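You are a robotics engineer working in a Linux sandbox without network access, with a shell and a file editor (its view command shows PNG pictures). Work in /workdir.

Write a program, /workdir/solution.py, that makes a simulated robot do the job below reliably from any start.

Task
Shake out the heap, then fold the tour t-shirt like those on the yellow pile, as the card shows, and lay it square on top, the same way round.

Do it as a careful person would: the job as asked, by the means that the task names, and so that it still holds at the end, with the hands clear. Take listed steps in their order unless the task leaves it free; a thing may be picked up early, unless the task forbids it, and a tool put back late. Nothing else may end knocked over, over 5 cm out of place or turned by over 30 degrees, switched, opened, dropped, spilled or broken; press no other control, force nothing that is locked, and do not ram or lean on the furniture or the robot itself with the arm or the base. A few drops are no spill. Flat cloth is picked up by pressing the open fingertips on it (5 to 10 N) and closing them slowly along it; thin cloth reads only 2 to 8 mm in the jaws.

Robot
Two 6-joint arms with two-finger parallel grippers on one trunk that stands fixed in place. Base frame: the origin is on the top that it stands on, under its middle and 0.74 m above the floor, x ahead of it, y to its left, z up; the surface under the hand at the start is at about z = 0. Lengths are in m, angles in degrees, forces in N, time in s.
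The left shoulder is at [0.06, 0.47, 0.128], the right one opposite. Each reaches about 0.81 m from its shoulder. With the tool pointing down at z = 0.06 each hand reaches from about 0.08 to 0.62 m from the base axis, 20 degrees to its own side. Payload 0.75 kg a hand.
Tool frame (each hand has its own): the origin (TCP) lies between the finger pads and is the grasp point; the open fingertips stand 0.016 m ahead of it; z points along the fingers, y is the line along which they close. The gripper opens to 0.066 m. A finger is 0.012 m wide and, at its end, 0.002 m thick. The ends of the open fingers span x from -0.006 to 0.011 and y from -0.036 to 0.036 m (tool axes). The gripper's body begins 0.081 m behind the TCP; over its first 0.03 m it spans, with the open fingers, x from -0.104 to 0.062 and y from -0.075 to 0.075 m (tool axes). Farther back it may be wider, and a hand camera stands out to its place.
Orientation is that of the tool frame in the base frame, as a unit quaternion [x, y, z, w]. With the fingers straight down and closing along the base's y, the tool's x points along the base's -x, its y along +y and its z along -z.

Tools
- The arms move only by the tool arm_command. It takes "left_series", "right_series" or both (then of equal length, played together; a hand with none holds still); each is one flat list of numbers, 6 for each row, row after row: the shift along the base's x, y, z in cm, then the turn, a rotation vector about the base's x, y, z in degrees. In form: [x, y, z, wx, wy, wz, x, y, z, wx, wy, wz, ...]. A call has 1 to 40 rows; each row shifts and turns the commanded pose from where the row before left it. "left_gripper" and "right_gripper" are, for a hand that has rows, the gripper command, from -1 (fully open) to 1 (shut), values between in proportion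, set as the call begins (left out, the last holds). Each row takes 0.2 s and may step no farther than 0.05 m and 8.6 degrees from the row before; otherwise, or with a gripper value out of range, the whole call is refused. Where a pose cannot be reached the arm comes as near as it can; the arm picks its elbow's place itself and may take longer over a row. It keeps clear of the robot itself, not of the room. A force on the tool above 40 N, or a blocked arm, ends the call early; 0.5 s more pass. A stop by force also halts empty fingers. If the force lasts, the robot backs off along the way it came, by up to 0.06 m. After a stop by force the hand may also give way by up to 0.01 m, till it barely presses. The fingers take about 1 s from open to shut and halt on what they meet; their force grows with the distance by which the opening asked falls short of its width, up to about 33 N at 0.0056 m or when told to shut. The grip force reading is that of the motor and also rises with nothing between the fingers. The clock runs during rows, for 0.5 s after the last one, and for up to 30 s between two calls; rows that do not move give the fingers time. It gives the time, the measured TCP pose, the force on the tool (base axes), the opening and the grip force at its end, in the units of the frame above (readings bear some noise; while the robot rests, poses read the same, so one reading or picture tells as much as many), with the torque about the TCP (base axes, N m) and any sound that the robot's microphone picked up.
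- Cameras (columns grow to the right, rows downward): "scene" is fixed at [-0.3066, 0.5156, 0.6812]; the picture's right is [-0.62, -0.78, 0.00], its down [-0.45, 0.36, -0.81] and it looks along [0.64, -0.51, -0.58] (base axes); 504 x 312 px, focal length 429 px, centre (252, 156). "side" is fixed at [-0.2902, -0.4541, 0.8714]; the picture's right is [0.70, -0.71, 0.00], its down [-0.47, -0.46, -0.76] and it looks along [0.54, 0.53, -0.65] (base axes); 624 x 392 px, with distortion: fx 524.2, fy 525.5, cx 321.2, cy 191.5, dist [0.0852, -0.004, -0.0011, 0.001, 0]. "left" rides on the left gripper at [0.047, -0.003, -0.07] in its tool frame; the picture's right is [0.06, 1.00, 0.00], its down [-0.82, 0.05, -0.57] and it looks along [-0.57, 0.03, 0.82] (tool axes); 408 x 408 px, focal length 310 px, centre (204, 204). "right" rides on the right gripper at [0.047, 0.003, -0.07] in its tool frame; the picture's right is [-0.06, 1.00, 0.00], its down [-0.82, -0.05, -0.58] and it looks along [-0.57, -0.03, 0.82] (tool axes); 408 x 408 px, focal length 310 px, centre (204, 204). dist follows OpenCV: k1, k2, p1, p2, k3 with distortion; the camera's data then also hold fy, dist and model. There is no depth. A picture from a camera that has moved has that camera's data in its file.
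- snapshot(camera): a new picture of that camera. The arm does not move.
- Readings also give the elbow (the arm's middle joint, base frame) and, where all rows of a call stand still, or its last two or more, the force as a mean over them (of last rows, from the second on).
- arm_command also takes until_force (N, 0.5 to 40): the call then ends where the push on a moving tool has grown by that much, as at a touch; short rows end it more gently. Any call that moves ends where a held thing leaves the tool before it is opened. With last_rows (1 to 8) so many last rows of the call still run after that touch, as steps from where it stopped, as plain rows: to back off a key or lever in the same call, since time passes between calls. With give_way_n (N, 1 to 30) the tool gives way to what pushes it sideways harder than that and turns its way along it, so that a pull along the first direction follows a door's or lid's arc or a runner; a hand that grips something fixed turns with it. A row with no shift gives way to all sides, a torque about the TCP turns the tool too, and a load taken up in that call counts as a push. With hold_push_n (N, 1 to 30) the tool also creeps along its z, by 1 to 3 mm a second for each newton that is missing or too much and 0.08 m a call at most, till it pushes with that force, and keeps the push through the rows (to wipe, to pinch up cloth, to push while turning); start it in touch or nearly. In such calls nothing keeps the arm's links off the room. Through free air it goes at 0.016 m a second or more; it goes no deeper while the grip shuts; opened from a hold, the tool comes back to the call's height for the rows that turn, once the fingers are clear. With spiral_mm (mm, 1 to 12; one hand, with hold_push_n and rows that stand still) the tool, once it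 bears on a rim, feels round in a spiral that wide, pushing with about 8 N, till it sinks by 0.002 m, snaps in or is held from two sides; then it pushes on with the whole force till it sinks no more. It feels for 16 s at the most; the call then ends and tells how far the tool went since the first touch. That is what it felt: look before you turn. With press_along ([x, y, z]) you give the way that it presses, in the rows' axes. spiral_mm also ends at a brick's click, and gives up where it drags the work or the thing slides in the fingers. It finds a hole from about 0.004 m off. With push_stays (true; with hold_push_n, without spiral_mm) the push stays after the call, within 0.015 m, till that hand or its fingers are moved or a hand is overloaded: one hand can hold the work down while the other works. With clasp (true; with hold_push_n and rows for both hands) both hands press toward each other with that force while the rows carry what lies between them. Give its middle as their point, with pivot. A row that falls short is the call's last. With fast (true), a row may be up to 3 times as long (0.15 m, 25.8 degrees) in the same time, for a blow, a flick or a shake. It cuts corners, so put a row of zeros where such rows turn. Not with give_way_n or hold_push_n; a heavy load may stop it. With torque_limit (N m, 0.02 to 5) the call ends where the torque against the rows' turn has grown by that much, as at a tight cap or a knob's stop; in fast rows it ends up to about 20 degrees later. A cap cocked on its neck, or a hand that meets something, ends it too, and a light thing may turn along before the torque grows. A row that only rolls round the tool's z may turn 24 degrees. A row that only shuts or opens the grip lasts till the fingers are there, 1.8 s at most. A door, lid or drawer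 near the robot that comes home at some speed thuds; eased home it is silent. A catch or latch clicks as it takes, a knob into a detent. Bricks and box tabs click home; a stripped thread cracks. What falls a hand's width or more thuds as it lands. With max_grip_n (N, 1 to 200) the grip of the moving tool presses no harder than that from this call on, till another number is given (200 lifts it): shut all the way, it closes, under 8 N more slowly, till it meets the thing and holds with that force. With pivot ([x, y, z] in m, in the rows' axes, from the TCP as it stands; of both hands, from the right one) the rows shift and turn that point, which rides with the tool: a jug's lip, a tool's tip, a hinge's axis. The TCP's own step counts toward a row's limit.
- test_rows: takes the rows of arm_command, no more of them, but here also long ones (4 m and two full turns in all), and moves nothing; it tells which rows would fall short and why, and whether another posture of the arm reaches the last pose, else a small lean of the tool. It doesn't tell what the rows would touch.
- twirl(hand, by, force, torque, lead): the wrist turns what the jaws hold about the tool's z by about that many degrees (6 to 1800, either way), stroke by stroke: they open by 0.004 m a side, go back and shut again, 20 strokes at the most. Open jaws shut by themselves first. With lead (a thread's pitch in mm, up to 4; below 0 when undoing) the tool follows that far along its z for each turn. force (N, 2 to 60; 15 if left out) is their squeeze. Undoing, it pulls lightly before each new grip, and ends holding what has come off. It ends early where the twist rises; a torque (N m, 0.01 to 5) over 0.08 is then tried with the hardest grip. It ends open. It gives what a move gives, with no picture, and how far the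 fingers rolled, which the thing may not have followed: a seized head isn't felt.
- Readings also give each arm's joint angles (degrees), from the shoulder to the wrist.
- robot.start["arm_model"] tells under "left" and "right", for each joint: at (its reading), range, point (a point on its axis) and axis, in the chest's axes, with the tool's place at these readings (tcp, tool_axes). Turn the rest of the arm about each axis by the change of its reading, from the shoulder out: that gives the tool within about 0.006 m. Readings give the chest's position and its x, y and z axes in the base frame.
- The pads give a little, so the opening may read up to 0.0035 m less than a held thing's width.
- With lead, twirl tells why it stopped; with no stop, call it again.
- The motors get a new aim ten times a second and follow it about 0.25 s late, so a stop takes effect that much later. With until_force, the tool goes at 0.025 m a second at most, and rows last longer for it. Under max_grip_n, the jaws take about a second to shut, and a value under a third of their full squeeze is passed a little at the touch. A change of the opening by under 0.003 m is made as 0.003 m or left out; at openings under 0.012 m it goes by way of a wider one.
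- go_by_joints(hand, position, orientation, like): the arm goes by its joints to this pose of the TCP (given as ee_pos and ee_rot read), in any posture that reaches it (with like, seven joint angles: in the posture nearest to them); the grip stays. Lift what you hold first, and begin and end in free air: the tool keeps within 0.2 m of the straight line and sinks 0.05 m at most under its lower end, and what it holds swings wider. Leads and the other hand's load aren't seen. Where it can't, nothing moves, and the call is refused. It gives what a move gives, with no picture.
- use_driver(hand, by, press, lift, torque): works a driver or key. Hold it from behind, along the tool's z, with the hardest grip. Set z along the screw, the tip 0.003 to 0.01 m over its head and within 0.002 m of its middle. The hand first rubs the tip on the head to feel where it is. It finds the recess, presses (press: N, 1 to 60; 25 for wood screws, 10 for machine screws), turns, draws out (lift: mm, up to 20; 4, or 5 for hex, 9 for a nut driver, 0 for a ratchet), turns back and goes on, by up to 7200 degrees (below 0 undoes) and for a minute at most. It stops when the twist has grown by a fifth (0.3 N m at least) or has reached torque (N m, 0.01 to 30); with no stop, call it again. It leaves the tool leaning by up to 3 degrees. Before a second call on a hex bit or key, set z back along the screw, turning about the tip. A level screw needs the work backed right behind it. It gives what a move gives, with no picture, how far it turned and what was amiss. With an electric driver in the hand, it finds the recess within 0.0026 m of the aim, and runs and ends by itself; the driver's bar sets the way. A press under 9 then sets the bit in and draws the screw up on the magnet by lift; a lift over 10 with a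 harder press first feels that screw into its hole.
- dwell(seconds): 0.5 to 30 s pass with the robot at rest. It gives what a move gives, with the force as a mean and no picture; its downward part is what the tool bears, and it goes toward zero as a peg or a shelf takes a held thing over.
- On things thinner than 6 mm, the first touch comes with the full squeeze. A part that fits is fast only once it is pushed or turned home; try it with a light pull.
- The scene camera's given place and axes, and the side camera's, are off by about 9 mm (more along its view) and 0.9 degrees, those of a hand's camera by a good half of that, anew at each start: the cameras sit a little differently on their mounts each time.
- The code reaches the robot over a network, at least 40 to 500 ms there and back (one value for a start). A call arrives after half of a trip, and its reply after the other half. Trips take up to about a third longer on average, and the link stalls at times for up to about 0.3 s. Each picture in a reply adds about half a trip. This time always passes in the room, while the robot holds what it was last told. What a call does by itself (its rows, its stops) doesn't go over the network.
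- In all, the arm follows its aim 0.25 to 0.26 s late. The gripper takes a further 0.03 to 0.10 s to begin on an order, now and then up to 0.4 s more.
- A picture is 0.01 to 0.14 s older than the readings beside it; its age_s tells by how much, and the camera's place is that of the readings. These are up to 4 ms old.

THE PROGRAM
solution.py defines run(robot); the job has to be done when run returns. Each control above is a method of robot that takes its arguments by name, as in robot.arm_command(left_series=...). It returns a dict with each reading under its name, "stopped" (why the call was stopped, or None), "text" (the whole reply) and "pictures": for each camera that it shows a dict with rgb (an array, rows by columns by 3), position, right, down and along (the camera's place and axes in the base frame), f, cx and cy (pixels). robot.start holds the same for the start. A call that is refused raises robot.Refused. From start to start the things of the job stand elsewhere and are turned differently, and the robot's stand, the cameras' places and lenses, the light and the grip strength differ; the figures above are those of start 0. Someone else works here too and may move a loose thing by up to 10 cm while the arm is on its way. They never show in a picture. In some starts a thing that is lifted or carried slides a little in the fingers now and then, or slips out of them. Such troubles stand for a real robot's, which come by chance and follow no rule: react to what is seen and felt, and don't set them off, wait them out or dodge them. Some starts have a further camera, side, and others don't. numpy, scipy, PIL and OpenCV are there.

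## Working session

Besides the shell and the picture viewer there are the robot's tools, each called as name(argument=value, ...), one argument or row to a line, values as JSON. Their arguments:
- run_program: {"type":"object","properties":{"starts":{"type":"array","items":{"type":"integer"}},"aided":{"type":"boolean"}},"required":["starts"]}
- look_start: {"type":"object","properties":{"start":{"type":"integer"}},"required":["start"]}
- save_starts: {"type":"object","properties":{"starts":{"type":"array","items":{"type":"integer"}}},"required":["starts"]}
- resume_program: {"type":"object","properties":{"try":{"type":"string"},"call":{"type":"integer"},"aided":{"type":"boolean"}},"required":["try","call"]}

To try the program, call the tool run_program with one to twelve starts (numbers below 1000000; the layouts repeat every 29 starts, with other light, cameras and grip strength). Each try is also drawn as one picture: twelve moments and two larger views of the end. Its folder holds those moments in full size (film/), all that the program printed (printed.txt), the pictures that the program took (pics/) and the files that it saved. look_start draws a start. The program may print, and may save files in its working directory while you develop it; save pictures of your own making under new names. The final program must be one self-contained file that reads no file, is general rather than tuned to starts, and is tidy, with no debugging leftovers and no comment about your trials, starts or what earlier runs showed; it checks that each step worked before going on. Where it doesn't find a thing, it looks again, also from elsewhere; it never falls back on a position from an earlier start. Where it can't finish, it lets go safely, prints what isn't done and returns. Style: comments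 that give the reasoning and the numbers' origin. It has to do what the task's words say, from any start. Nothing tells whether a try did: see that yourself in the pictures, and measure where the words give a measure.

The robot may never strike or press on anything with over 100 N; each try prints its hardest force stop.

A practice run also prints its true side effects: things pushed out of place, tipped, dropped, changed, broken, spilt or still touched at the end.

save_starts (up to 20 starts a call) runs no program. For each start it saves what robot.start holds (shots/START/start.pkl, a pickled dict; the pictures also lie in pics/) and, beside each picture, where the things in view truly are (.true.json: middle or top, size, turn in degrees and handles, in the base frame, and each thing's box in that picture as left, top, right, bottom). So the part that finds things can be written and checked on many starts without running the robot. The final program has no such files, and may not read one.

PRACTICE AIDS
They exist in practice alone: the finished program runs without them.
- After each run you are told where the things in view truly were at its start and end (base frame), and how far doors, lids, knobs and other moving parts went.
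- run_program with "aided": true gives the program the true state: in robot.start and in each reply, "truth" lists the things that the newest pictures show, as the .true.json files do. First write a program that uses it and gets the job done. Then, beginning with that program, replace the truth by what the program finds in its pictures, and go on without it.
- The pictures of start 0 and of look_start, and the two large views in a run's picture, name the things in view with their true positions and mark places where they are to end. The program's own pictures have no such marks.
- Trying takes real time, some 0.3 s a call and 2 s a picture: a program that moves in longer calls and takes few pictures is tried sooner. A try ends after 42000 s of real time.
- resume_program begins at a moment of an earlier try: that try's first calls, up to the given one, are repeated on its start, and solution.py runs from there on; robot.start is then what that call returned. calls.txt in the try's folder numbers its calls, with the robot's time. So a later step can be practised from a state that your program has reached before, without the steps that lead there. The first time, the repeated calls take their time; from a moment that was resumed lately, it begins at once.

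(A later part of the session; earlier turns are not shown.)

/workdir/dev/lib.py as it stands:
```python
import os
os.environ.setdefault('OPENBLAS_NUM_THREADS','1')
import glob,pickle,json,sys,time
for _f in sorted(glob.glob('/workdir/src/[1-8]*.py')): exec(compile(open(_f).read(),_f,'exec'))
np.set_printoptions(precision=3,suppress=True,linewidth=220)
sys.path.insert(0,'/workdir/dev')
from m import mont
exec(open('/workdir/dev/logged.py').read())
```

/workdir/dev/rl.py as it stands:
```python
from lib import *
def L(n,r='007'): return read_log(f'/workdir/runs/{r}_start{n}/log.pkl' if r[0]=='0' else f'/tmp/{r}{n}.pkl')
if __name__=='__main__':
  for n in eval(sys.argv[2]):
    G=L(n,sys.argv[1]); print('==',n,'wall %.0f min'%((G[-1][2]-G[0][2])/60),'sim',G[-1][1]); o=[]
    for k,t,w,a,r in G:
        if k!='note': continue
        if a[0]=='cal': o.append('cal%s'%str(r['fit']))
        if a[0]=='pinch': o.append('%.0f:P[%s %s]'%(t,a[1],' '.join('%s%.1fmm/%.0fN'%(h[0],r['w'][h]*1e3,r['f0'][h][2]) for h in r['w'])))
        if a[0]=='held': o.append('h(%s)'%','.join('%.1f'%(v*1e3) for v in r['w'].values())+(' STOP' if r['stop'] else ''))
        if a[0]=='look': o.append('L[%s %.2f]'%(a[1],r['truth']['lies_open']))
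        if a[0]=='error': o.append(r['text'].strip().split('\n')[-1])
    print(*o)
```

```bash
cd /workdir/dev; cat fake.py; cat runA.py
```

```text
"""Fake robot round the stand-in cloth."""
from lib import *
from cloth import Cloth,raster,normals,PAT
from scipy.spatial.transform import Slerp
class Refused(Exception): pass
def box(c,R,h):
    v=np.array([[i,j,k] for i in(-1,1) for j in(-1,1) for k in(-1,1)])*h@R.T+c
    return v,np.array([[0,1,3],[0,3,2],[4,6,7],[4,7,5],[0,4,5],[0,5,1],[2,3,7],[2,7,6],[0,2,6],[0,6,4],[1,5,7],[1,7,3]])
def rod(a,b,r):
    z=unit(b-a); x=unit(np.cross(z,[.3,.1,1.01])); return box((a+b)/2,np.c_[x,np.cross(z,x),z],[r,r,length(b-a)/2])
def things(n):
    d={}
    for f in sorted(glob.glob(f'/workdir/shots/{n}/pics/*.true.json')):
        for t in json.load(open(f))['things']:
            k=t['name']
            if k not in d or (k.startswith('folded') and t['centre'][2]>d[k]['centre'][2]): d[k]=t
    r=np.random.default_rng(n)
    if 'folding card' not in d: d['folding card']=dict(name='folding card',centre=[r.uniform(.59,.64),r.uniform(-.13,.06),.133] if n!=22 else [-.4,0,.133],yaw=r.uniform(-100,-80))
    return d
def segdist(a,b,c,d):
    t=np.linspace(0,1,7)[:,None]; p=a+(b-a)*t; r=p-c; e=d-c; return length(r-np.clip(r@e/(e@e+1e-12),0,1)[:,None]*e).min()
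class Fake:
    Refused=Refused
    def __init__(s,n,seed=0,aided=True,side=True,film=False,flat=None,miss=0,**kw):
        s.rng=rng=np.random.default_rng(seed*100+n); s.st=st=pickle.load(open(f'/workdir/shots/{n}/start.pkl','rb')); s.th=things(n); s.aided=aided; s.miss=miss
        s.c=c=kw.get("cloth") or Cloth(**kw); s.t=0; s.lat=.15; s.warn={}; s.grabs=[]; s.film=[] if film else None; s.tf=0
        p=s.th['folded tour t-shirt']; s.pile=np.array(p['centre'][:2]),p['yaw']; k=s.th['folding card']; s.card=np.array(k['centre'][:2]),k['yaw']
        c.BOX.np[:7]=[*s.pile[0],*toward(p['yaw'])[:2],.10-.012,.115-.012,.04-.012]
        s.cmd={h:(np.array(st[h+'_ee_pos']),Rotation.from_quat(st[h+'_ee_rot']).as_matrix()) for h in HANDS}
        s.q={h:joints(h,*s.cmd[h]) for h in HANDS}; s.hist={h:[s.q[h]]*8 for h in HANDS}; s.w={h:.066 for h in HANDS}; s.wt=dict(s.w); s.pin={h:None for h in HANDS}; s.f={h:0 for h in HANDS}
        s.now={h:links(h,s.q[h]) for h in HANDS}
        g=cv2.resize(rng.normal(size=(60,700)).astype(np.float32),(1400,1400),interpolation=cv2.INTER_CUBIC); s.woodtex=1+.035*g.T
        s.cast={k:np.exp(rng.normal(size=3)*.03)*rng.uniform(.8,1.15) for k in('left','right','scene','side')}
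        s.cams=[k for k in st['pictures'] if side or k!='side']
        if flat is not None: c.flat(*flat); c.run(30)
        else:
            hc=np.array(s.th['tour t-shirt']['centre'][:2]); c.flat((0,0),rng.uniform(0,360),rng.choice([-1,1])); i=rng.integers(len(c.T)); c.x[:,:2]+=hc-c.x[c.T[i],:2].mean(0); bx=c.BOX.np[0]; c.BOX.np[0]=9
            tri,w,_=c.cast(np.r_[hc,1],np.r_[hc,-1]); now=(c.x[c.T[tri]]*w[...,None]).sum(1)
            for d,T in(((0,0,.55),1),((0,0,0),1.),((0,0,-.43),.8)):
                m=int(T*250); c.pins(tri,w,now,now+d,m); c.run(m); now=now+d
            c.NC.np[1]=0; c.run(150); c.x[:,:2]+=hc-c.x[:,:2].mean(0); c.BOX.np[0]=bx
        s.start=s.reply(); s.start['pictures']={k:s.picture(k) for k in s.cams}
    def truth(s):
        c=s.c; x=c.x.astype(float); m=np.zeros((400,400),np.uint8)
        for t in np.round((x[c.T][...,:2]-x[:,:2].mean(0))*500+200).astype(np.int32): cv2.fillConvexPoly(m,t,1)
        return [dict(name='tour t-shirt',centre=x.mean(0).tolist(),top_z=x[:,2].max(),own_corners=x[c.corners].tolist(),neck=x[c.neckv].mean(0).tolist(),lies_open=m.sum()*4e-6/(c.area/c.layers))]+[s.th[k] for k in('folded tour t-shirt','folding card')]
    def reply(s):
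        r={'time_s':round(s.t,1),'stopped':None,'text':'','pictures':{},'left_joint angles':[0]*7,'right_joint angles':[0]*7}
        for h in HANDS:
            _,_,p,R=s.now[h]; r[h+'_ee_pos']=p.tolist(); r[h+'_ee_rot']=Rotation.from_matrix(R).as_quat().tolist(); r[h+'_force']=[0,0,s.f[h]]
            r[h+'_width']=max(s.w[h],0 if s.pin[h] is None else .002); r[h+'_gripper_force']=25. if s.w[h]<.001 else 0.
        if s.aided: r['truth']=s.truth()
        return r
    def note(s,k,v):
        if v>s.warn.get(k,(0,))[0]: s.warn[k]=(round(float(v),3),round(s.t,1))
    def caps(s,h):
        e,w,p,R=s.now[h]; L=lambda *v:p+R@v
        return [(SHOULDER[h],e,.04),(e,w,.035),(w,L(0,0,-.11),.04),(L(0,-.055,-.1),L(0,.055,-.1),.022),(L(.045,0,-.075),L(-.085,0,-.1),.02),(L(0,0,-.07),L(0,0,-.01),.012)]
    def check(s):
        C={h:s.caps(h) for h in HANDS}; R=rz(s.card[1])
        for h in HANDS:
            for i,(a,b,r) in enumerate(C[h]):
                if i: s.note(h+' post',r+.025-segdist(a,b,np.zeros(3),UP)); s.note(h+' table',r-min(a[2],b[2]))
                if i>2: s.note(h+' own base',r+.07-segdist(a,b,SHOULDER[h]*[1,1,0],SHOULDER[h]))
                p=(np.linspace(a,b,4)-at(s.card[0],0))@R; d=np.c_[abs(p[:,0])-.21,(abs(p[:,1])-.0965*(1-p[:,2]/.265))*.94,p[:,2]-.265]; s.note(h+' card',r-length(np.maximum(d,0)).min())
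        for a,b,r in C['left'][1:]:
            for c,d,q in C['right'][1:]: s.note('arms',r+q-segdist(a,b,c,d))
    def grab(s,h):
        _,_,p,R=s.now[h]; w=s.w[h]; c=s.c; got=[]
        for x in(-.003,.007):
            for y in(-1,1): got.append(c.cast(p+R@[x,y*w/2,-.03],p+R@[x,y*w/2,TIP+.003])[:2])
            got.append(c.cast(p+R@[x,-w/2,.006],p+R@[x,w/2,.006])[:2])
        if sum(len(g[0]) for g in got)==0 or p[2]<.03:
            for x in(-.003,.007):
                for y in np.linspace(0,1,8)[::-1]:
                    g=[c.cast(p+R@[x,k*y*w/2,-.03],p+R@[x,k*y*w/2,TIP+.003])[:2] for k in(-1,1)]
                    if sum(len(a[0]) for a in g):
                        if y<1: got+=g
                        break
        tri=np.concatenate([g[0] for g in got])[:60]; W=np.vstack([g[1] for g in got])[:60]
        if len(tri):
            u=(c.uv[c.T[tri]]*W[...,None]).sum(1); from scipy.cluster.hierarchy import fclusterdata
            g=fclusterdata(np.vstack([u,u[:1]]),.06,'distance')[:-1]; s.grabs.append('%s%s'%(h[0].upper(),''.join('(%d,%d)'%tuple(u[g==k].mean(0)*100) for k in set(g))))
        if len(tri) and s.rng.random()>=s.miss: s.pin[h]=[tri,W,((c.x[c.T[tri]]*W[...,None]).sum(1)-p)@R,w]
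    def pinpos(s,h):
        tri,W,l,w0=s.pin[h]; _,_,p,R=s.now[h]; k=s.w[h]/w0; k2=.15+.85*k
        q=np.c_[l[:,0],l[:,1]*k2,TIP-.002+(l[:,2]-TIP+.002)*(.7+.3*k)]@R.T+p; q[:,2]=np.maximum(q[:,2],.002); return q
    def step(s,aim=None):
        c=s.c; old={h:s.pinpos(h) for h in HANDS if s.pin[h]}
        for h in HANDS:
            s.hist[h]=s.hist[h][1:]+[aim[h] if aim and h in aim else s.hist[h][-1]]; s.q[h]=s.q[h]+(s.hist[h][0]-s.q[h])*.18
            e,w,p,R=links(h,s.q[h]); s.w[h]+=np.clip(s.wt[h]-s.w[h],-.00132,.00132); low=(p+fingertips(R,s.w[h]))[:,2].min()
            s.f[h]=max(-low,0)*1700; s.note(h+' force',s.f[h]-20); s.now[h]=e,w,p+UP*max(-low,0),R
            if s.pin[h] and s.wt[h]>.004 and s.w[h]>.008: s.pin[h]=None
        H=[h for h in HANDS if s.pin[h]]
        if H: c.pins(np.concatenate([s.pin[h][0] for h in H]),np.vstack([s.pin[h][1] for h in H]),np.vstack([old[h] for h in H]),np.vstack([s.pinpos(h) for h in H]),5)
        else: c.NC.np[1]=0
        if len(H)==2:
            a,b=[(c.uv[c.T[s.pin[h][0]]]*s.pin[h][1][...,None]).sum(1) for h in H]; s.note('overstretch',length(s.now['left'][2]-s.now['right'][2])-length(a[:,None]-b).min()-.03)
        ob=[(np.zeros(3),UP,.025),(np.zeros(3),UP*.001,.05),(at(SHOULDER['left'],-.02),at(SHOULDER['left'],.03),.085)]+[k for h in HANDS for k in s.caps(h)[2:5]]
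        R=rz(s.card[1]); ob+=[(at(s.card[0],z)-R[:,0]*.18,at(s.card[0],z)+R[:,0]*.18,r) for z,r in((.02,.085),(.12,.05),(.2,.025))]
        for i,(a,b,r) in enumerate(ob): c.OB.np[i]=[*a,*(b-a),r,1/((b-a)@(b-a))]
        c.NC.np[2]=len(ob)
        if H or abs(c.V.np).mean()>.0015 or s.t<.1 or getattr(s,'awake',0)>0: c.run(5); s.awake=25 if H else getattr(s,'awake',0)-1
        s.t+=.02
        if s.film is not None and s.t>s.tf and(H or s.awake>0): s.tf=s.t+s.fdt; s.film.append(s.overview())
    fdt=1.0
    def overview(s):
        ims=[]
        for pos,look in(((.3,.1,1.25),(.3001,.1,0)),((-.8,.1,.55),(.3,.1,.25))):
            z=unit(np.subtract(look,pos)); x=np.array([0,-1.,0]); im=s.render(np.array(pos),np.c_[x,np.cross(z,x),z],300,120,85,240,170,None); ims.append(im[...,::-1].clip(0,255).astype(np.uint8))
        im=np.vstack(ims); cv2.putText(im,'%.1f'%s.t,(2,12),0,.45,(255,255,255),1); return im
    def idle(s,T):
        for _ in range(round(T/.02)): s.step()
    def arm_command(s,fast=False,**k):
        rows={h:np.reshape(k[h+'_series'],(-1,6)) for h in HANDS if h+'_series' in k}; n={len(r) for r in rows.values()}
        if len(n)!=1 or not 1<=max(n)<=40: raise Refused('rows')
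        for h,r in rows.items():
            if length(r[:,:3]).max()>5*(3 if fast else 1) or length(r[:,3:]).max()>8.6*(3 if fast else 1): raise Refused('step')
            if h+'_gripper' in k:
                if abs(k[h+'_gripper'])>1: raise Refused('grip')
                s.wt[h]=(1-k[h+'_gripper'])*.033
                if s.wt[h]<.004 and s.w[h]>.01 and not s.pin[h]: s.grab(h)
        for i in range(max(n)):
            a={h:s.hist[h][-1] for h in rows}; b={}
            for h,r in rows.items():
                s.cmd[h]=s.cmd[h][0]+r[i,:3]/100,turn(r[i,3:])@s.cmd[h][1]; q=joints(h,*s.cmd[h]); b[h]=np.clip(q,JOINT_LOW,JOINT_HIGH)
                s.note(h+' short',length(links(h,b[h])[2]-s.cmd[h][0])-.003); s.note(h+' limit',abs(b[h]-q).max()); s.note(h+' jump',abs(b[h]-a[h]).max()-45)
            for j in range(10): s.step({h:a[h]+(b[h]-a[h])*(j+1)/10 for h in rows})
            s.check()
        s.idle(.5); r=s.reply(); s.idle(s.lat); return r
    def snapshot(s,camera):
        r={'pictures':{camera:s.picture(camera)}}
        if s.aided: r['truth']=s.truth()
        s.idle(s.lat*1.5); return r
    def picture(s,k):
        d=dict(s.st['pictures'][k]); d.pop('dist',None); d.pop('fy',None)
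        if k in HANDS:
            _,_,p,R=s.now[k]; d['position']=p+R@MOUNT[k][0]; d['right'],d['down'],d['along']=(R@MOUNT[k][1]).T
        u,_,vt=np.linalg.svd(np.column_stack([d['right'],d['down'],d['along']])); h,w=d['rgb'].shape[:2]
        im=s.render(np.array(d['position']),u@vt,d['f'],d['cx'],d['cy'],w,h,k)
        d['rgb']=(blur(im*s.cast[k],.7)+s.rng.normal(size=im.shape)*1.5).clip(0,255).astype(np.uint8); return d
    def render(s,pos,R,f,cx,cy,w,h,cam):
        c=s.c; parts=[(c.x.astype(float),c.T)]; Rp=rz(s.pile[1]); Rc=rz(s.card[1]); C=at(s.card[0],0)
        parts.append(box(at(s.pile[0],.02),Rp,[.099,.115,.02]))
        parts.append((np.array([[i*.21,j*.0965,0 if j else .265] for j in(-1,0,1) for i in(-1,1)])@Rc.T+C,np.array([[0,1,3],[0,3,2],[2,3,5],[2,5,4]])))
        parts+=[rod(np.zeros(3),UP*.7,.018),rod(np.zeros(3),UP*.04,.042)]
        for k in HANDS:
            e,wr,p,A=s.now[k]; parts+=[rod(at(SHOULDER[k],0),at(SHOULDER[k],.1),.075),rod(SHOULDER[k],e,.03),rod(e,wr,.025)]
            if k!=cam: parts+=[rod(wr,p-A[:,2]*.1,.03),box(p-A[:,2]*.1,A,[.025,.07,.018]),box(p+A@[-.02,0,-.095],A,[.08,.02,.018])]
            for y in(-1,1):
                o=max(s.w[k],.002)/2; parts.append((np.array([[-.004,y*o,TIP],[.008,y*o,TIP],[.016,y*o,-.05],[-.02,y*o,-.05],[0,y*(o+.025),-.05]])@A.T+p,np.array([[0,1,2],[0,2,3],[1,2,4],[0,1,4],[0,3,4]])))
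        off=np.cumsum([0]+[len(v) for v,_ in parts]); X=np.vstack([v for v,_ in parts]); T=np.vstack([t+o for (_,t),o in zip(parts,off)]); kind=np.concatenate([[i]*len(t) for i,(_,t) in enumerate(parts)])
        p=(X-pos)@R; iz=np.where(p[:,2]>.005,1/np.maximum(p[:,2],.005),-1); ID,u,v,z=raster(p[:,:2]*f*abs(iz)[:,None]+[cx-.5,cy-.5],iz,T,w,h)
        yy,xx=np.mgrid[:h,:w]; d=np.dstack([(xx-cx+.5)/f,(yy-cy+.5)/f,np.ones((h,w))])@R.T; g=pos+d*(-pos[2]/np.minimum(d[...,2],-1e-4))[...,None]
        on=(g[...,0]>-.08)&(g[...,0]<.72)&(g[...,1]>-.85)&(g[...,1]<.55)
        im=np.where(on[...,None],cv2.remap(s.woodtex,((g[...,0]+.2)*900).astype(np.float32),((g[...,1]+.9)*900).astype(np.float32),1)[...,None]*[168,122,80],[95.,84,78])
        m=ID>=0; t=ID[m]; W=np.c_[1-u[m]-v[m],u[m],v[m]]; fn=normals(X,T); vn=np.zeros_like(X)
        for j in range(3): np.add.at(vn,c.T[:,j],fn[:len(c.T)])
        k=kind[t]; col=np.tile([42.,40,40],(len(t),1)); n=fn[t]; cl=k==0; tc=c.T[t[cl]]; n[cl]=unit(unit((unit(vn)[tc]*W[cl,:,None]).sum(1))+.7*n[cl]); n*=-np.sign((n*d[m]).sum(1))[:,None]
        Y=np.array([198.,136,48]); col[k<2]=Y; col[k==2]=[215,205,200]
        def ink(sel,r,ok):
            i=np.nonzero(sel)[0]; col[i[ok&(r<.04)]]=[70,55,45]; col[i[ok&(r<.012)]]=[215,195,165]
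        uv=(c.uv[tc]*W[cl,:,None]).sum(1); out=(fn[t[cl]]*d[m][cl]).sum(1)<0; ink(cl,length(uv-[0,c.pat['print_v']]),(c.TF[t[cl]]>0)&out); col[np.nonzero(cl)[0][~out]]*=1-.2*(c.layers-1)
        P=((X[T[t[k==1]]]*W[k==1,:,None]).sum(1)-at(s.pile[0],0))@Rp; ink(k==1,length(P[:,:2]-[0,-.032]),P[:,2]>.039)
        im[m]=col*(.5+.5*np.maximum(n@unit([.25,.3,.9]),0))[:,None]
        return im
SURVEY={'left':[((.3,.3,.25),-20,0,0),((.33,.1,.22),-10,0,0),((.33,.1,.22),0,0,-80),((.42,.38,.4),30,0,-165),((.42,.2,.42),30,0,-165),((.22,.12,.4),30,0,-165)],
        'right':[((.3,-.35,.25),-20,0,0),((.3,-.2,.22),-10,0,0),((.3,-.2,.22),0,0,80),((.35,-.15,.4),30,0,165),((.13,-.22,.4),30,0,165),((.25,-.2,.4),35,0,165)]}
LOOK={'left':place((.31,.2,.47),35,0,-165),'right':place((.28,-.06,.46),52,0,165)}
PARK={'left':place((.35,.42,.3),0,0,-90),'right':place((.33,-.33,.3),0,0,90)}
class Job:
    def __init__(s,robot,V):
        s.r=robot; s.V=V; s.a=Arms(robot); s.e=Eyes(s.a); s.n=0
    def note(s,*a,**k): s.r.note(*a,**k)
    def shirt(s): return s.r.truth['tour t-shirt']
    def survey(s):
        P=[]
        for l,r in zip(*SURVEY.values()):
            s.a.move().to({'left':place(*l),'right':place(*r)}).run(); P+=s.e.snap(*HANDS)
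        P+=s.e.snap(*s.e.fixed); fit=s.a.calibration.fit(P); s.e.learn_wood(P); s.note('cal',fit=fit,errors=s.a.calibration.errors,wood=s.e.wood)
        for h in HANDS: s.a.pose[h]=pose_of(h,*s.a.calibration.true_tool(h,*s.a.aim[h]))
        T=s.e.top([p for p in P if p.name in HANDS]); p=s.r.truth['folded tour t-shirt']
        s.pile=np.array(p['centre'][:2]); s.pile_dir=p['yaw']+90
        s.pile_mask=polygon(s.pile+np.array([[1,1],[1,-1],[-1,-1],[-1,1]])*[.135,.122]@rz(s.pile_dir)[:2,:2].T)
        solid=Room(T).card; s.solid=solid; s.R=Room(T); s.room=cv2.distanceTransform((~solid).astype(np.uint8),cv2.DIST_L2,5)*CELL
        return s.cloth(T)
    def clear(s,xy): c=map_cell(xy).astype(int); return s.room[c[1],c[0]]
    def cloth(s,T): return patches(shrink(grow(T.yellow&~s.pile_mask&~s.solid,2),2))[0]
    def look(s,tag,hands=HANDS,open_=True):
        m=s.a.move()
        if open_: m.wait(.4).to({h:s.a.pose[h][:3]+[0,0,.05] for h in hands},CALM)
        m.to({h:np.r_[s.a.pose[h][:2]*.8+LOOK[h][:2]*.2,.2] for h in hands},rows=2).to({h:LOOK[h] for h in hands}).run({h:FULL_OPENING for h in hands})
        P=s.e.snap(*hands); s.note('look',tag,truth=s.shirt()); return s.cloth(s.e.top(P))
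    def pinch(s,poses,tag,opening=FULL_OPENING,z=0):
        """poses: touching the table"""
        V=s.V; m=s.a.move(); up=lambda d:{h:p+[0,0,d+z,0,0,0] for h,p in poses.items()}
        m.to(up(.07)).to(up(.012),rows=2).to(up(-V['depth']),rows=1).wait(.2); st=m.run({h:opening for h in poses})
        f0={h:s.a.reply[h+'_force'] for h in poses}
        if V['pics']: s.e.snap(*poses)
        kw=dict(hold_push_n=V['push']) if V['push'] and not z else {}
        st2=s.a.move().wait(np.ceil(opening/.066*3)*.2+(.4 if kw else 0)).run({h:0 for h in poses},**kw)
        s.note('pinch',tag,poses=poses,f0=f0,f1={h:s.a.reply[h+'_force'] for h in poses},w={h:s.a.width(h) for h in poses},st=(st,st2))
        s.e.snap(*poses)
    def held(s,*hands):
        s.note('held',w={h:s.a.width(h) for h in hands},stop=s.a.reply['stopped']); return all(s.a.holds(h) for h in hands)
    def shake(s,m,hands,d):
        for i in range(s.V['shakes']): m.by(-np.array(d),hands,rows=1).by(np.array(d),hands,rows=1)
        return m
    def drag_lay(s,end,tag,back=False):
        x=min(.34,.2+s.clear((.2,0))-.16); A,B=(np.array([.40,.44]),np.array([x-.02,-.05])) if back else (np.array([x,-.04]),np.array([x+.04,.47])); roll=np.clip(s.a.pose['left'][5],-120,0)
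        top=place(at(A,.56),40,0,roll)
        m=s.a.move().by(UP*.06,['left'],CALM).to({'left':top,'right':PARK['right']}); s.shake(m,['left'],s.V['shake']); m.wait(.4).run()
        if not s.held('left'): return False
        s.e.snap(*s.e.fixed); s.note('hang',tag,truth=s.shirt())
        m=s.a.move().to({'left':place(at(A+(B-A)*.15,.4),30,0,roll)},.4).to({'left':place(at(A+(B-A)*.5,.2),0,0,roll)},.4)
        m.to({'left':at(A+(B-A)*.85,.07),**end},.4).to({'left':at(B,.035)},CALM).run()
        return s.held('left')
    def tip(s,mask,origin,inset):
        o=outline(mask); t=o[np.argmax(length(o-origin[:2]))]; return s.corner(mask,t,inset)
    def corner(s,mask,t,inset):
        near=mask&(length(GRID-t)<.055); d=unit(GRID[near].mean(0)-t); return t+d*inset,heading(d)+90
    def pose(s,h,xy,closing,**k):
        p=pinch_pose(h,xy,closing,s.R,roll_near=-60 if h=='left' else 60,**k)
        if p is None: raise Trouble('reach %s %s'%(h,xy))
        return p
    def unfold(s,mask):
        V=s.V
        for i in range(3):
            c=GRID[mask].mean(0); s.pinch({'left':s.pose('left',c,0,slack=90)},'heap',z=V['heap_z']-.02*i)
            if s.drag_lay({},'heap'): break
            mask=s.look('heap miss',['left'])
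        else: raise Trouble('heap')
        end=s.a.pose['left']; mask=s.look('lay1',['left'])
        if V['quick']: return mask
        for i in range(3):
            s.pinch({'left':s.pose('left',*s.tip(mask,end,V['inset']+.012*i))},'tip1')
            s.a.move().by(UP*.07,['left'],CALM).run()
            if s.held('left') and s.drag_lay({'right':viewing('right',(.34,-.14,.27),(.37,.04,0),-35)},'tip1'): break
            mask=s.look('tip miss',['left'])
        else: raise Trouble('tip1')
        for i in range(3):
            mask=s.cloth(s.e.top(s.e.snap('right'))); s.note('look','lay2',truth=s.shirt())
            xy,cl=s.tip(mask,s.a.pose['left'],V['inset']+.012*i); s.pinch({'right':s.pose('right',xy,cl,slack=60)},'tip2')
            span=length(xy-s.a.pose['left'][:2]); s.a.move().by(UP*.05,['right'],CALM).run()
            if s.held('right'): break
            s.a.move().to({'right':viewing('right',(.34,-.14,.27),(.37,.04,0),-35)}).run({'right':FULL_OPENING})
        else: raise Trouble('tip2')
        span+=V['stretch']; xr=min(.44,.2+s.clear((.2,-.1))-.085); d=toward(85)*span; r=np.array([xr,min(-.06,.38-span),0])
        at2=lambda dx,z:{'right':r+[dx,0,z],'left':r+d+[dx,0,z]}
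        m=s.a.move().to(at2(-.1,.38),.4); s.shake(m,HANDS,(.08,0,.06)).to(at2(-.22,.33),.4).wait(.2).to(at2(-.03,.07),.3).to(at2(0,.03),CALM).run(); s.held(*HANDS)
        return s.look('diagonal')
    def hem_hold(s,mask,far):
        V=s.V
        for i in range(4):
            C=np.array(s.shirt()['own_corners'])[:2,:2]; C=C[np.argsort(-length(C-SHOULDER['right'][:2]))]; g=[s.corner(mask,c,V['inset']+.006*i) for c in C]
            o=outline(mask); deep=[length(o-c).min() for c in C]; s.note('hems',C=C,deep=deep)
            if pinch_pose('right',*g[1],s.R,slack=60) is None or length(C[0]-C[1])<.17 or (max(deep)>.05 and i==0 and s.n==0):
                k=int(np.argmin(deep)); s.pinch({'left':s.pose('left',*g[k],slack=90)},'fetch'); s.a.move().by(UP*.07,['left'],CALM).to({'right':PARK['right']}).run()
                if s.held('left'): s.drag_lay({},'fetch',True)
                mask=s.look('fetch'); continue
            s.pinch({h:s.pose(h,*k,slack=60) for h,k in zip(HANDS,g)},'hem'); s.a.move().by(UP*.06,speed=CALM).run()
            if s.held(*HANDS): break
            mask=s.look('hem miss')
        else: raise Trouble('hem')
        s.n+=1
        half=max(length(C[0]-C[1]),V['W'])/2-V['inset']*.7+V['stretch']/2; phi=V['phi']; a=toward(phi); goal=phi+(-90 if far=='left' else 90)
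        centre=np.array([V['x'],-.01,0]); h0=heading(s.a.pose['left'][:2]-s.a.pose['right'][:2]); r0={h:s.a.pose[h][5]-bearing(h,s.a.pose[h]) for h in HANDS}
        def both(c,hd,z):
            o={}
            for h,k in(('left',1),('right',-1)):
                p=at(c+k*half*toward(hd),z); o[h]=place(p,0,0,np.clip(r0[h]+bearing(h,p)-(hd-h0),-160,160))
            return o
        mid=np.array([.3,.03,0]); m=s.a.move().to(both(mid+[0,.05,0],(h0+90)/2,.3),.4).to(both(mid,90,.55),.4); s.shake(m,HANDS,(.07,0,.07)).wait(.4).run()
        s.e.snap(*s.e.fixed); s.note('hang','hem',truth=s.shirt())
        m=s.a.move()
        for k in(1/3,2/3,1): m.to(both(mid+(centre-mid)*k,90+(goal-90)*k,.55-.03*k),.4)
        m.wait(.4)
        for t,z in V['fling']: m.to(both(centre+a*t,goal,z),rows=1)
        m.run(); s.held(*HANDS); return s.look('hem lay')
    def frame(s):
        t=s.shirt(); C=np.array(t['own_corners'])[:,:2]; o=C[:2].mean(0); a=unit(np.array(t['neck'][:2])-o); n=np.array([a[1],-a[0]]); return o,a,n,C,t
    def edge(s,h,p,outward,opening,scoop=0):
        """pinch across an edge at p"""
        V=s.V; xy=p-outward*V['edge_in']; return s.pose(h,xy,heading(outward),slack=50,scoop=scoop),xy
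    def arc(s,pairs,z_end,tag,lift=.55,back=None):
        m=s.a.move(); S={h:s.a.pose[h].copy() for h in pairs}
        def pose(h,xy,z): p=at(xy,z); return place(p,0,0,np.clip(S[h][5]+bearing(h,p)-bearing(h,S[h]),-168,168))
        n=7 if back is None else 9
        if back is not None:
            m.to({h:pose(h,a,.07) for h,(a,b) in pairs.items()},CALM).to({h:pose(h,a+back[0],back[1]) for h,(a,b) in pairs.items()},CALM).wait(.2)
            for k in np.linspace(0,1,n+1)[1:]: m.to({h:pose(h,(a+back[0])*(1-k)+b*k,z_end+TIP+(back[1]-z_end-TIP)*(1-k**3)+.03*np.sin(np.pi*k)) for h,(a,b) in pairs.items()},rows=1)
        else:
            for k in np.linspace(0,np.pi,n+1)[1:]:
                m.to({h:pose(h,a+(b-a)*(1-np.cos(k))/2,TIP+z_end*k/np.pi+(length(b-a)*lift/2+.012)*np.sin(k)) for h,(a,b) in pairs.items()},rows=1)
        m.run(); s.held(*pairs); s.e.snap(*pairs); s.a.move().wait(.2).run({h:s.V['release'] for h in pairs})
        s.a.move().by(UP*.05,list(pairs),CALM).run({h:s.V['release'] for h in pairs}); return s.look(tag,open_=False)
    def fold(s,mask):
        V=s.V; o,a,n,C,t=s.frame(); half=length(C[0]-C[1])/2; L=length(np.array(t['neck'][:2])-o); s.note('dims',half=half,L=L,span=length(C[2]-C[3]))
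        for k in(1,-1):
            o2,a2,n2,C,t=s.frame(); hem=C[np.argmax(k*C[:2]@n)]; tip=C[2+np.argmax(k*C[2:]@n)]
            pr,r=s.edge('right',hem+a*.03,k*n,V['open'],V['scoop']); l,cl=s.corner(mask,tip,V['inset']); pl=s.pose('left',l,cl,slack=60)
            s.pinch({'left':pl,'right':pr},'side',V['open']); mirror=lambda p:p-2*n*((p-o)@n-k*.1)
            mask=s.arc({'left':(l,mirror(l)),'right':(r,mirror(r)-k*n*V['over'])},.008,'side%d'%k)
        t=s.shirt(); neck=np.array(t['neck'][:2]); P=GRID[mask]; v=(P-o)@a; top=np.percentile(v,99.7); u=(P[(v>.02)&(v<.1)]-o)@n; mid=(np.percentile(u,1)+np.percentile(u,99))/2; o=o+n*mid
        shift=(o+a*top/2)[1]+.04; g={h:s.edge(h,o+n*k*.078,-a,V['open']) for h,k in(('left',1),('right',-1))}
        s.pinch({h:p for h,(p,_) in g.items()},'hem fold',V['open']); rad=top/2; bz=.16
        back=-a*(shift-(rad+.02-np.sqrt((rad+.02)**2-bz**2)))
        mask=s.arc({h:(xy,xy+a*(top-shift-.02-2*V['edge_in'])) for h,(_,xy) in g.items()},.012,'hem fold',back=(back,bz))
        P=GRID[mask]; v=(P-o)@a; top=np.percentile(v,99.5); u=(P[v>top-.1]-o)@n; o=o+n*(np.percentile(u,1)+np.percentile(u,99))/2+a*top
        g={h:s.pose(h,o+n*k*.075-a*V['bundle_in'],phi,slack=50) for h,k,phi in(('left',1,heading(a)+V['bundle_turn']),('right',-1,heading(a)-V['bundle_turn']))}
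        s.pinch(g,'bundle'); h0=heading(n); r0={h:s.a.pose[h][5]-bearing(h,s.a.pose[h]) for h in HANDS}; pa=toward(s.pile_dir)
        def both(c,hd,z):
            o={}
            for h,k in(('left',1),('right',-1)):
                p=at(c[:2]+k*.078*toward(hd)[:2],z); o[h]=place(p,0,0,np.clip(r0[h]+bearing(h,p)-(hd-h0),-165,165))
            return o
        end=at(s.pile,0)+pa*(.115-V['bundle_in']); first=end-pa*.19; first+=pa*max(0,.11-(first+.078*toward(s.pile_dir+90))[0]); goal=s.pile_dir+90
        m=s.a.move().to(both(o-a*.03,h0,.08),CALM).to(both(o-a*.12,h0,.2),CALM).to(both(o-a*.2,h0,.33),CALM).run(); s.held(*HANDS); s.e.snap(*s.e.fixed); s.note('hang','bundle',truth=s.shirt())
        m=s.a.move().to(both((first[:2]+o-a*.2)/2,(goal+h0)/2,.33),CALM).to(both(first,goal,.31),CALM).wait(.4).to(both(first+pa*.02,goal,.25),CALM).to(both((first+end)/2+pa*.03,goal,.16),CALM).to(both(end,goal,.075),CALM).run(); s.held(*HANDS)
        s.a.move().wait(.4).by(UP*.06+pa*.02,speed=CALM).to({'left':PARK['left'],'right':place(at(s.pile+[.02,.04],.42),35,0,165)}).run({h:FULL_OPENING for h in HANDS}); s.e.snap('right',*s.e.fixed); s.note('look','done',truth=s.shirt())
    def run(s):
        mask=s.survey()
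        if not s.V.get('flat'):
            mask=s.unfold(mask)
            for i in range(3):
                mask=s.hem_hold(mask,s.V['far']); o,a,n,C,t=s.frame()
                if t['lies_open']>.85 and length(C[0]-C[1])>.24 and abs(heading(a)-80)<30: break
                if s.r.t>s.V['t_max']: raise Trouble('not flat')
            else: raise Trouble('not flat')
        else: mask=s.look('flat')
        s.fold(mask)
BASE=dict(quick=False,depth=.003,push=0,pics=False,shakes=3,shake=(0,.06,.12),heap_z=.045,inset=.03,stretch=.01,W=.29,phi=80,x=.28,far='left',
    fling=[(-.02,.52),(.10,.50),(.22,.42),(.26,.32),(.21,.22),(.14,.15),(.08,.10),(.03,.06),(0,.04),(-.02,.03)],edge_in=.012,open=.045,scoop=0,over=0,release=.03,bundle_in=.025,bundle_turn=0,t_max=130)
```

```bash
cd /workdir/dev; cat cloth.py | head -150; python3 tops.py 007 "[0,28,21,11,8,18]"
```

```text
"""Stand-in two-layer shirt (PBD, small steps)."""
import numpy as np, cv2
from scipy.spatial import Delaunay
from jit import *
# half pattern: u across, v from hem
PAT=dict(W=.168,L=.472,pit=.285,low=(.218,.272),tip=(.271,.365),sh=(.165,.437),neck=.063,front=.05,back=.015,print_v=.318)
def inpoly(P,pts):
    c=P.astype(np.float32)*1000
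    return np.array([cv2.pointPolygonTest(c,(float(x*1000),float(y*1000)),True) for x,y in pts])/1000
def make_mesh(p=PAT,s=.018,layers=2):
    def seg(*k,ends=True):
        o=[]
        for a,b in zip(k,k[1:]):
            a,b=np.array(a),np.array(b); n=max(1,round(np.linalg.norm(b-a)/s)); o+=[a+(b-a)*i/n for i in range(n)]
        o.append(np.array(k[-1])); return np.array(o if ends else o[1:-1])
    m=lambda a:a[::-1]*[-1,1]
    side=seg((p['W'],0),(p['W'],p['pit']),p['low']); cuff=seg(p['low'],p['tip'],ends=False); top=seg(p['tip'],p['sh'],(p['neck'],p['L'])); hem=seg((-p['W'],0),(p['W'],0),ends=False)
    uv=[];face=[];idx={};T=[];TF=[]
    for f,dep in ((1,p['front']),(-1,p['back'])) if layers==2 else ((1,p['back']),):
        n=round((2*p['neck']+dep)/s); t=np.pi*np.arange(1,n)/n
        neck=np.c_[p['neck']*np.cos(t),p['L']-dep*np.sin(t)] if f>0 else np.c_[np.linspace(1,-1,n+1)[1:-1]*p['neck'],p['L']-dep*np.sin(t)]
        parts=[(side,0),(cuff,f),(top,0),(neck,f),(m(top),0),(m(cuff),f),(m(side),0),(hem,f)]
        B=np.vstack([a for a,_ in parts]); fb=np.concatenate([[k]*len(a) for a,k in parts])
        g=np.array([((i+.5*(j%2))*s,j*s*.866) for j in range(1,40) for i in range(-20,20)]); g=g[inpoly(B,g)>.55*s]
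        P=np.vstack([B,g]); ff=np.r_[fb,[f]*len(g)]
        for it in range(8):
            tri=Delaunay(P).simplices; tri=tri[inpoly(B,P[tri].mean(1))>1e-4]
            if it<7:
                S=np.zeros_like(P);C=np.zeros(len(P))
                for k in range(3): np.add.at(S,tri[:,k],P[tri].mean(1)); np.add.at(C,tri[:,k],1)
                P[len(B):]=(S/C[:,None])[len(B):]
        a,b=P[tri[:,1]]-P[tri[:,0]],P[tri[:,2]]-P[tri[:,0]]; fl=(a[:,0]*b[:,1]-a[:,1]*b[:,0])*f<0; tri[fl]=tri[fl][:,::-1]
        ids=[]
        for q,k in zip(P,ff):
            key=(round(q[0],5),round(q[1],5),k)
            if key not in idx: idx[key]=len(uv); uv.append(q); face.append(k)
            ids.append(idx[key])
        T.append(np.array(ids)[tri]); TF+=[f]*len(tri)
    return np.array(uv),np.array(face),np.vstack(T),np.array(TF)
class Cloth:
    DT=1/1500; SUB=6
    def __init__(s,pat=PAT,c=.016,mu=.5,mut=.5,drag=1.5,h=.003,res=.015,layers=1):
        s.pat=pat; uv,face,T,TF=make_mesh(pat,res,layers); s.layers=layers; s.uv,s.face,s.T,s.TF=uv,face,T,TF; N=s.N=len(uv); s.h=h
        E={}
        for t,f in zip(T,TF):
            for k in range(3): E.setdefault((min(t[k],t[k-1]),max(t[k],t[k-1])),[]).append((t[k-2],f))
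        Q=np.zeros((N,N)); cr=lambda a,b:abs(a[0]*b[1]-a[1]*b[0]); cot=lambda a,b:a@b/cr(a,b)
        for (a,b),o in E.items():
            if len(o)==2 and o[0][1]==o[1][1]:
                cc,d=o[0][0],o[1][0]; e0,e1,e2,e3,e4=uv[b]-uv[a],uv[cc]-uv[a],uv[d]-uv[a],uv[cc]-uv[b],uv[d]-uv[b]
                c1,c2,c3,c4=cot(e0,e1),cot(e0,e2),cot(-e0,e3),cot(-e0,e4); K=np.array([c3+c4,c1+c2,-c1-c3,-c2-c4]); ix=[a,b,cc,d]
                Q[np.ix_(ix,ix)]+=np.outer(K,K)/((cr(e0,e1)+cr(e0,e2))/2)
        s.area=sum(cr(uv[t[1]]-uv[t[0]],uv[t[2]]-uv[t[0]])/2 for t in T); Q/=s.area/N
        qi,qj=np.nonzero(abs(Q)>1e-6); QP=arr(np.searchsorted(qi,np.arange(N+1))); QJ=arr(qj*3); QV=arr(Q[qi,qj])
        ed=np.array(list(E)); col=np.zeros(len(ed),int); used=[set() for _ in range(N)]
        for k,(a,b) in enumerate(ed):
            col[k]=min(set(range(30))-used[a]-used[b]); used[a].add(col[k]); used[b].add(col[k])
        ed=s.ed=ed[np.argsort(col,kind='stable')]; NE=len(ed); EA,EB=arr(ed[:,0]*3),arr(ed[:,1]*3); s.el=np.linalg.norm(uv[ed[:,0]]-uv[ed[:,1]],axis=1); EL=arr(s.el)
        X,P,V,A,NR,N0=[Arr((N,3)) for _ in range(6)]; TS=arr(np.repeat(TF*1.,3)); s.X,s.V=X,V; UV=arr(np.c_[uv,face*1.]); TT=arr(T*3); NT=len(T)
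        MC=30000; CI=Arr((MC,4),'i'); CF=Arr((MC,10)); NC=s.NC=Arr(6,'i'); EP=Arr(300000,'i'); EM=Arr((NE,3)); EN=Arr(NE,'i'); H=Arr(1<<15,'i'); NX=Arr(N*3,'i'); ST=Arr(N*3,'i')
        PI=s.PI=Arr((200,4),'i'); PF=s.PF=Arr((200,12)); OB=s.OB=Arr((24,8)); BOX=s.BOX=Arr(8); PR=s.PR=arr(np.array([9.81*c**3,mu,mut,drag,.03,0.]))
        GH=s.GH=Arr((N,3)); OI=Arr(N*6,'i'); OF=Arr((N*6,8)); dt=s.DT; TB=dt*s.SUB; cell=.02
        cl=lambda x:toint((x+2.)*(1/cell))
        def pairs():
            ce=lambda x:toint((x+2.)*(1/(res+.006))); n=ivar(0)
            with For(0,1<<15) as i: H[i]=-1
            with For(0,NE) as e:
                ia,ib=EA[e],EB[e]; x=(X.v(ia)+X.v(ib))*.5; EM.sv(e*3,x); c0=[ce(x[k]) for k in range(3)]
                with For(c0[0]-1,c0[0]+2) as i:
                  with For(c0[1]-1,c0[1]+2) as j:
                    kxy=(i&31)*1024+(j&31)*32
                    with For(c0[2]-1,c0[2]+2) as z:
                      nx=ivar(H[kxy+(z&31)])
                      with For(0,999) as it:
                        with If(nx<0): it.set(999)
                        skip(nx<0); p=ivar(nx); nx.set(EN[p]); r=EM.v(p*3)-x; skip(r.dot(r)>(res+.003)**2); ic,id_=EA[p],EB[p]
                        skip((ia==ic)|(ia==id_)|(ib==ic)|(ib==id_)|(n>149990)); EP[n*2]=e; EP[n*2,1]=p; n.set(n+1)
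                k=(c0[0]&31)*1024+(c0[1]&31)*32+(c0[2]&31); EN[e]=H[k]; H[k]=e
            NC[4]=n
        def broad():
            with For(0,1<<15) as i: H[i]=-1
            with For(0,N*3,3) as i:
                x=X.v(i); k=(cl(x[0])&31)*1024+(cl(x[1])&31)*32+(cl(x[2])&31); NX[i]=H[k]; H[k]=i; NR.sv(i,Vec(0,0,0))
            n=ivar(0)
            with For(0,NT*3,3) as t:
                ia,ib,ic=TT[t],TT[t,1],TT[t,2]; a,b,c_=X.v(ia),X.v(ib),X.v(ic); e1,e2=b-a,c_-a; nn=e1.cross(e2); i2=1/(nn.dot(nn)+1e-16); nu=nn*sqrt(i2)
                for j in(ia,ib,ic): NR.sv(j,NR.v(j)+nu)
                g1=e2.cross(nn)*i2; g2=nn.cross(e1)*i2; vt=(V.v(ia)+V.v(ib)+V.v(ic))*(1/3); mg=h+.002+fmin(sqrt(vt.dot(vt))*TB,.005)
                lo=[cl(fmin(fmin(a[k],b[k]),c_[k])-mg) for k in range(3)]; hi=[cl(fmax(fmax(a[k],b[k]),c_[k])+mg)+1 for k in range(3)]
                skip((hi[0]-lo[0]>6)|(hi[1]-lo[1]>6)|(hi[2]-lo[2]>6))
                with For(lo[0],hi[0]) as x:
                  with For(lo[1],hi[1]) as y:
                    kxy=(x&31)*1024+(y&31)*32
                    with For(lo[2],hi[2]) as z:
                      nx=ivar(H[kxy+(z&31)])
                      with For(0,999) as it:
                        with If(nx<0): it.set(999)
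                        skip(nx<0); p=ivar(nx); nx.set(NX[p]); r=X.v(p)-a; u=r.dot(g1); v=r.dot(g2); w=1-u-v; d=r.dot(nu)
                        skip(fmin(fmin(fmin(u,v),w)+.12,mg-fabs(d))<0); skip((p==ia)|(p==ib)|(p==ic)|(n>=MC))
                        u=fmax(u,0);v=fmax(v,0);w=fmax(w,0); k=1/(u+v+w); u=u*k;v=v*k;w=w*k
                        q=r-e1*u-e2*v; ql=sqrt(q.dot(q))+1e-9; skip(ql>mg)
                        q=q*(1/ql); o=n*4; CI[o]=p;CI[o,1]=ia;CI[o,2]=ib;CI[o,3]=ic; o=n*10; CF.sv(o,q); CF[o,3]=1.; CF.sv(o,Vec(-w,-u,-v),4); CF[o,7]=1/(1+u*u+v*v+w*w)
                        CF[o,8]=h; n.set(n+1)
            with For(0,NC[4]*2,2) as e:
                e1,e2=EP[e],EP[e,1]; ia,ib,ic,id_=EA[e1],EB[e1],EA[e2],EB[e2]; a,c_=X.v(ia),X.v(ic); d1,d2,r=X.v(ib)-a,X.v(id_)-c_,a-c_
                aa,bb,ee,cc,ff=d1.dot(d1),d1.dot(d2),d2.dot(d2),d1.dot(r),d2.dot(r); den=1/(aa*ee-bb*bb+1e-12); u=(bb*ff-cc*ee)*den; v=(aa*ff-bb*cc)*den
                skip(fmin(fmin(u,1-u),fmin(v,1-v))<-.05); q=r+d1*u-d2*v; ql=sqrt(q.dot(q))+1e-9; skip((ql>h+.003)|(n>=MC))
                o=n*4; CI[o]=ia;CI[o,1]=ib;CI[o,2]=ic;CI[o,3]=id_; o=n*10; CF.sv(o,q*(1/ql)); CF[o,3]=1-u; CF.sv(o,Vec(u,v-1,-v),4); CF[o,7]=1/(2-2*u*(1-u)-2*v*(1-v)); CF[o,8]=h*.8; n.set(n+1)
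            NC[0]=n; m=ivar(0)
            with For(0,N*3,3) as i:
                x=X.v(i); v=V.v(i); nr=NR.v(i); nr=nr*(1/sqrt(nr.dot(nr)+1e-6)); N0.sv(i,nr); vn=v.dot(nr); A.sv(i,nr*(vn*(fabs(vn)+.1)*PR[3]*-1.)+Vec(0,0,-9.81)-v*.3)
                def add(nv,dist,mu_):
                    with If((dist<.012)&(m<N*6)):
                        OI[m]=i; o=m*8; OF.sv(o,nv); OF[o,3]=x.dot(nv)-fmax(dist,-.001); OF[o,4]=mu_; m.set(m+1)
                add(Vec(0,0,1),x[2]-h/2,PR[2])
                with For(0,NC[2]*8,8) as o:
                    r=x-OB.v(o); ax=OB.v(o,3); r=r-ax*clamp(r.dot(ax)*OB[o,7],0,1); d=sqrt(r.dot(r))+1e-9; add(r*(1/d),d-OB[o,6],.3)
                rx_,ry_=x[0]-BOX[0],x[1]-BOX[1]; lu,lv=rx_*BOX[2]+ry_*BOX[3],ry_*BOX[2]-rx_*BOX[3]
                du,dv,dz=lu-clamp(lu,-BOX[4],BOX[4]),lv-clamp(lv,-BOX[5],BOX[5]),fmax(x[2]-BOX[6],1e-5); d=sqrt(du*du+dv*dv+dz*dz)
                add(Vec(du*BOX[2]-dv*BOX[3],du*BOX[3]+dv*BOX[2],dz)*(1/d),d-.012-h/2,PR[1])
            NC[3]=m
        AB=Arr((N,3))
        def bend():
            with For(0,N) as i:
                f=Vec(0,0,0).var()
                with For(QP[i],QP[i,1]) as k: f.set(f+X.v(QJ[k])*QV[k])
                j=i*3; AB.sv(j,A.v(j)-f*PR[0])
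        def sub():
            with For(0,N*3) as i:
                x=X[i]; P[i]=x; X[i]=x+(V[i]+AB[i]*dt)*dt
            with For(0,NE) as e:
                a,b=EA[e],EB[e]; xa,xb=X.v(a),X.v(b); d=xb-xa; k=1-EL[e]/sqrt(d.dot(d)+1e-12); d=d*(fmax(k,k*.15)*.5); X.sv(a,xa+d); X.sv(b,xb-d)
            with For(0,NC[1]) as e:
                o=e*4; ix=[PI[o,k] for k in range(3)]; o=e*12; w=PF.v(o); tg=PF.v(o,3)+PF.v(o,6); PF.sv(o,tg,3)
                d=(tg-X.v(ix[0])*w[0]-X.v(ix[1])*w[1]-X.v(ix[2])*w[2]); d=d*(fmin(1,.003/sqrt(d.dot(d)+1e-12))/w.dot(w))
                for k in range(3): X.sv(ix[k],X.v(ix[k])+d*w[k])
            with For(0,NC[0]) as e:
                o=e*4; ix=[CI[o,k] for k in range(4)]; o=e*10; nv=CF.v(o); w=[CF[o,3+k] for k in range(4)]; xs=[X.v(j) for j in ix]
                r=xs[0]*w[0]+xs[1]*w[1]+xs[2]*w[2]+xs[3]*w[3]; pen=CF[o,8]-r.dot(nv); skip(pen<0)
                dv=r-(P.v(ix[0])*w[0]+P.v(ix[1])*w[1]+P.v(ix[2])*w[2]+P.v(ix[3])*w[3]); dn=dv.dot(nv); dv=dv-nv*dn
                pen=fmin(pen,fmax(-dn,0)+pen*pen*(.15/h)); d=(nv*pen-dv*fmin(1,PR[1]*pen/sqrt(dv.dot(dv)+1e-18)))*CF[o,7]
                for k in range(4): X.sv(ix[k],xs[k]+d*w[k])
            with For(0,NC[3]) as e:
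                i=OI[e]; o=e*8; x=X.v(i); nv=OF.v(o); pen=OF[o,3]-x.dot(nv); skip(pen<0)
                dv=x-P.v(i); dn=dv.dot(nv); dv=dv-nv*dn; pen=fmin(pen,fmax(-dn,0)+1e-4); X.sv(i,x+nv*pen-dv*fmin(1,OF[o,4]*pen/sqrt(dv.dot(dv)+1e-18)))
            with For(0,N*3) as i: V[i]=clamp((X[i]-P[i])*(1/dt),-3,3)
        def damp():
            with For(0,NE) as e:
                a,b=EA[e],EB[e]; va,vb=V.v(a),V.v(b); d=(vb-va)*PR[4]; V.sv(a,va+d); V.sv(b,vb-d)
        kp=kernel(pairs); s.nb=0; kb,k1,k2,k3=kernel(broad),kernel(bend),kernel(sub),kernel(damp)
```

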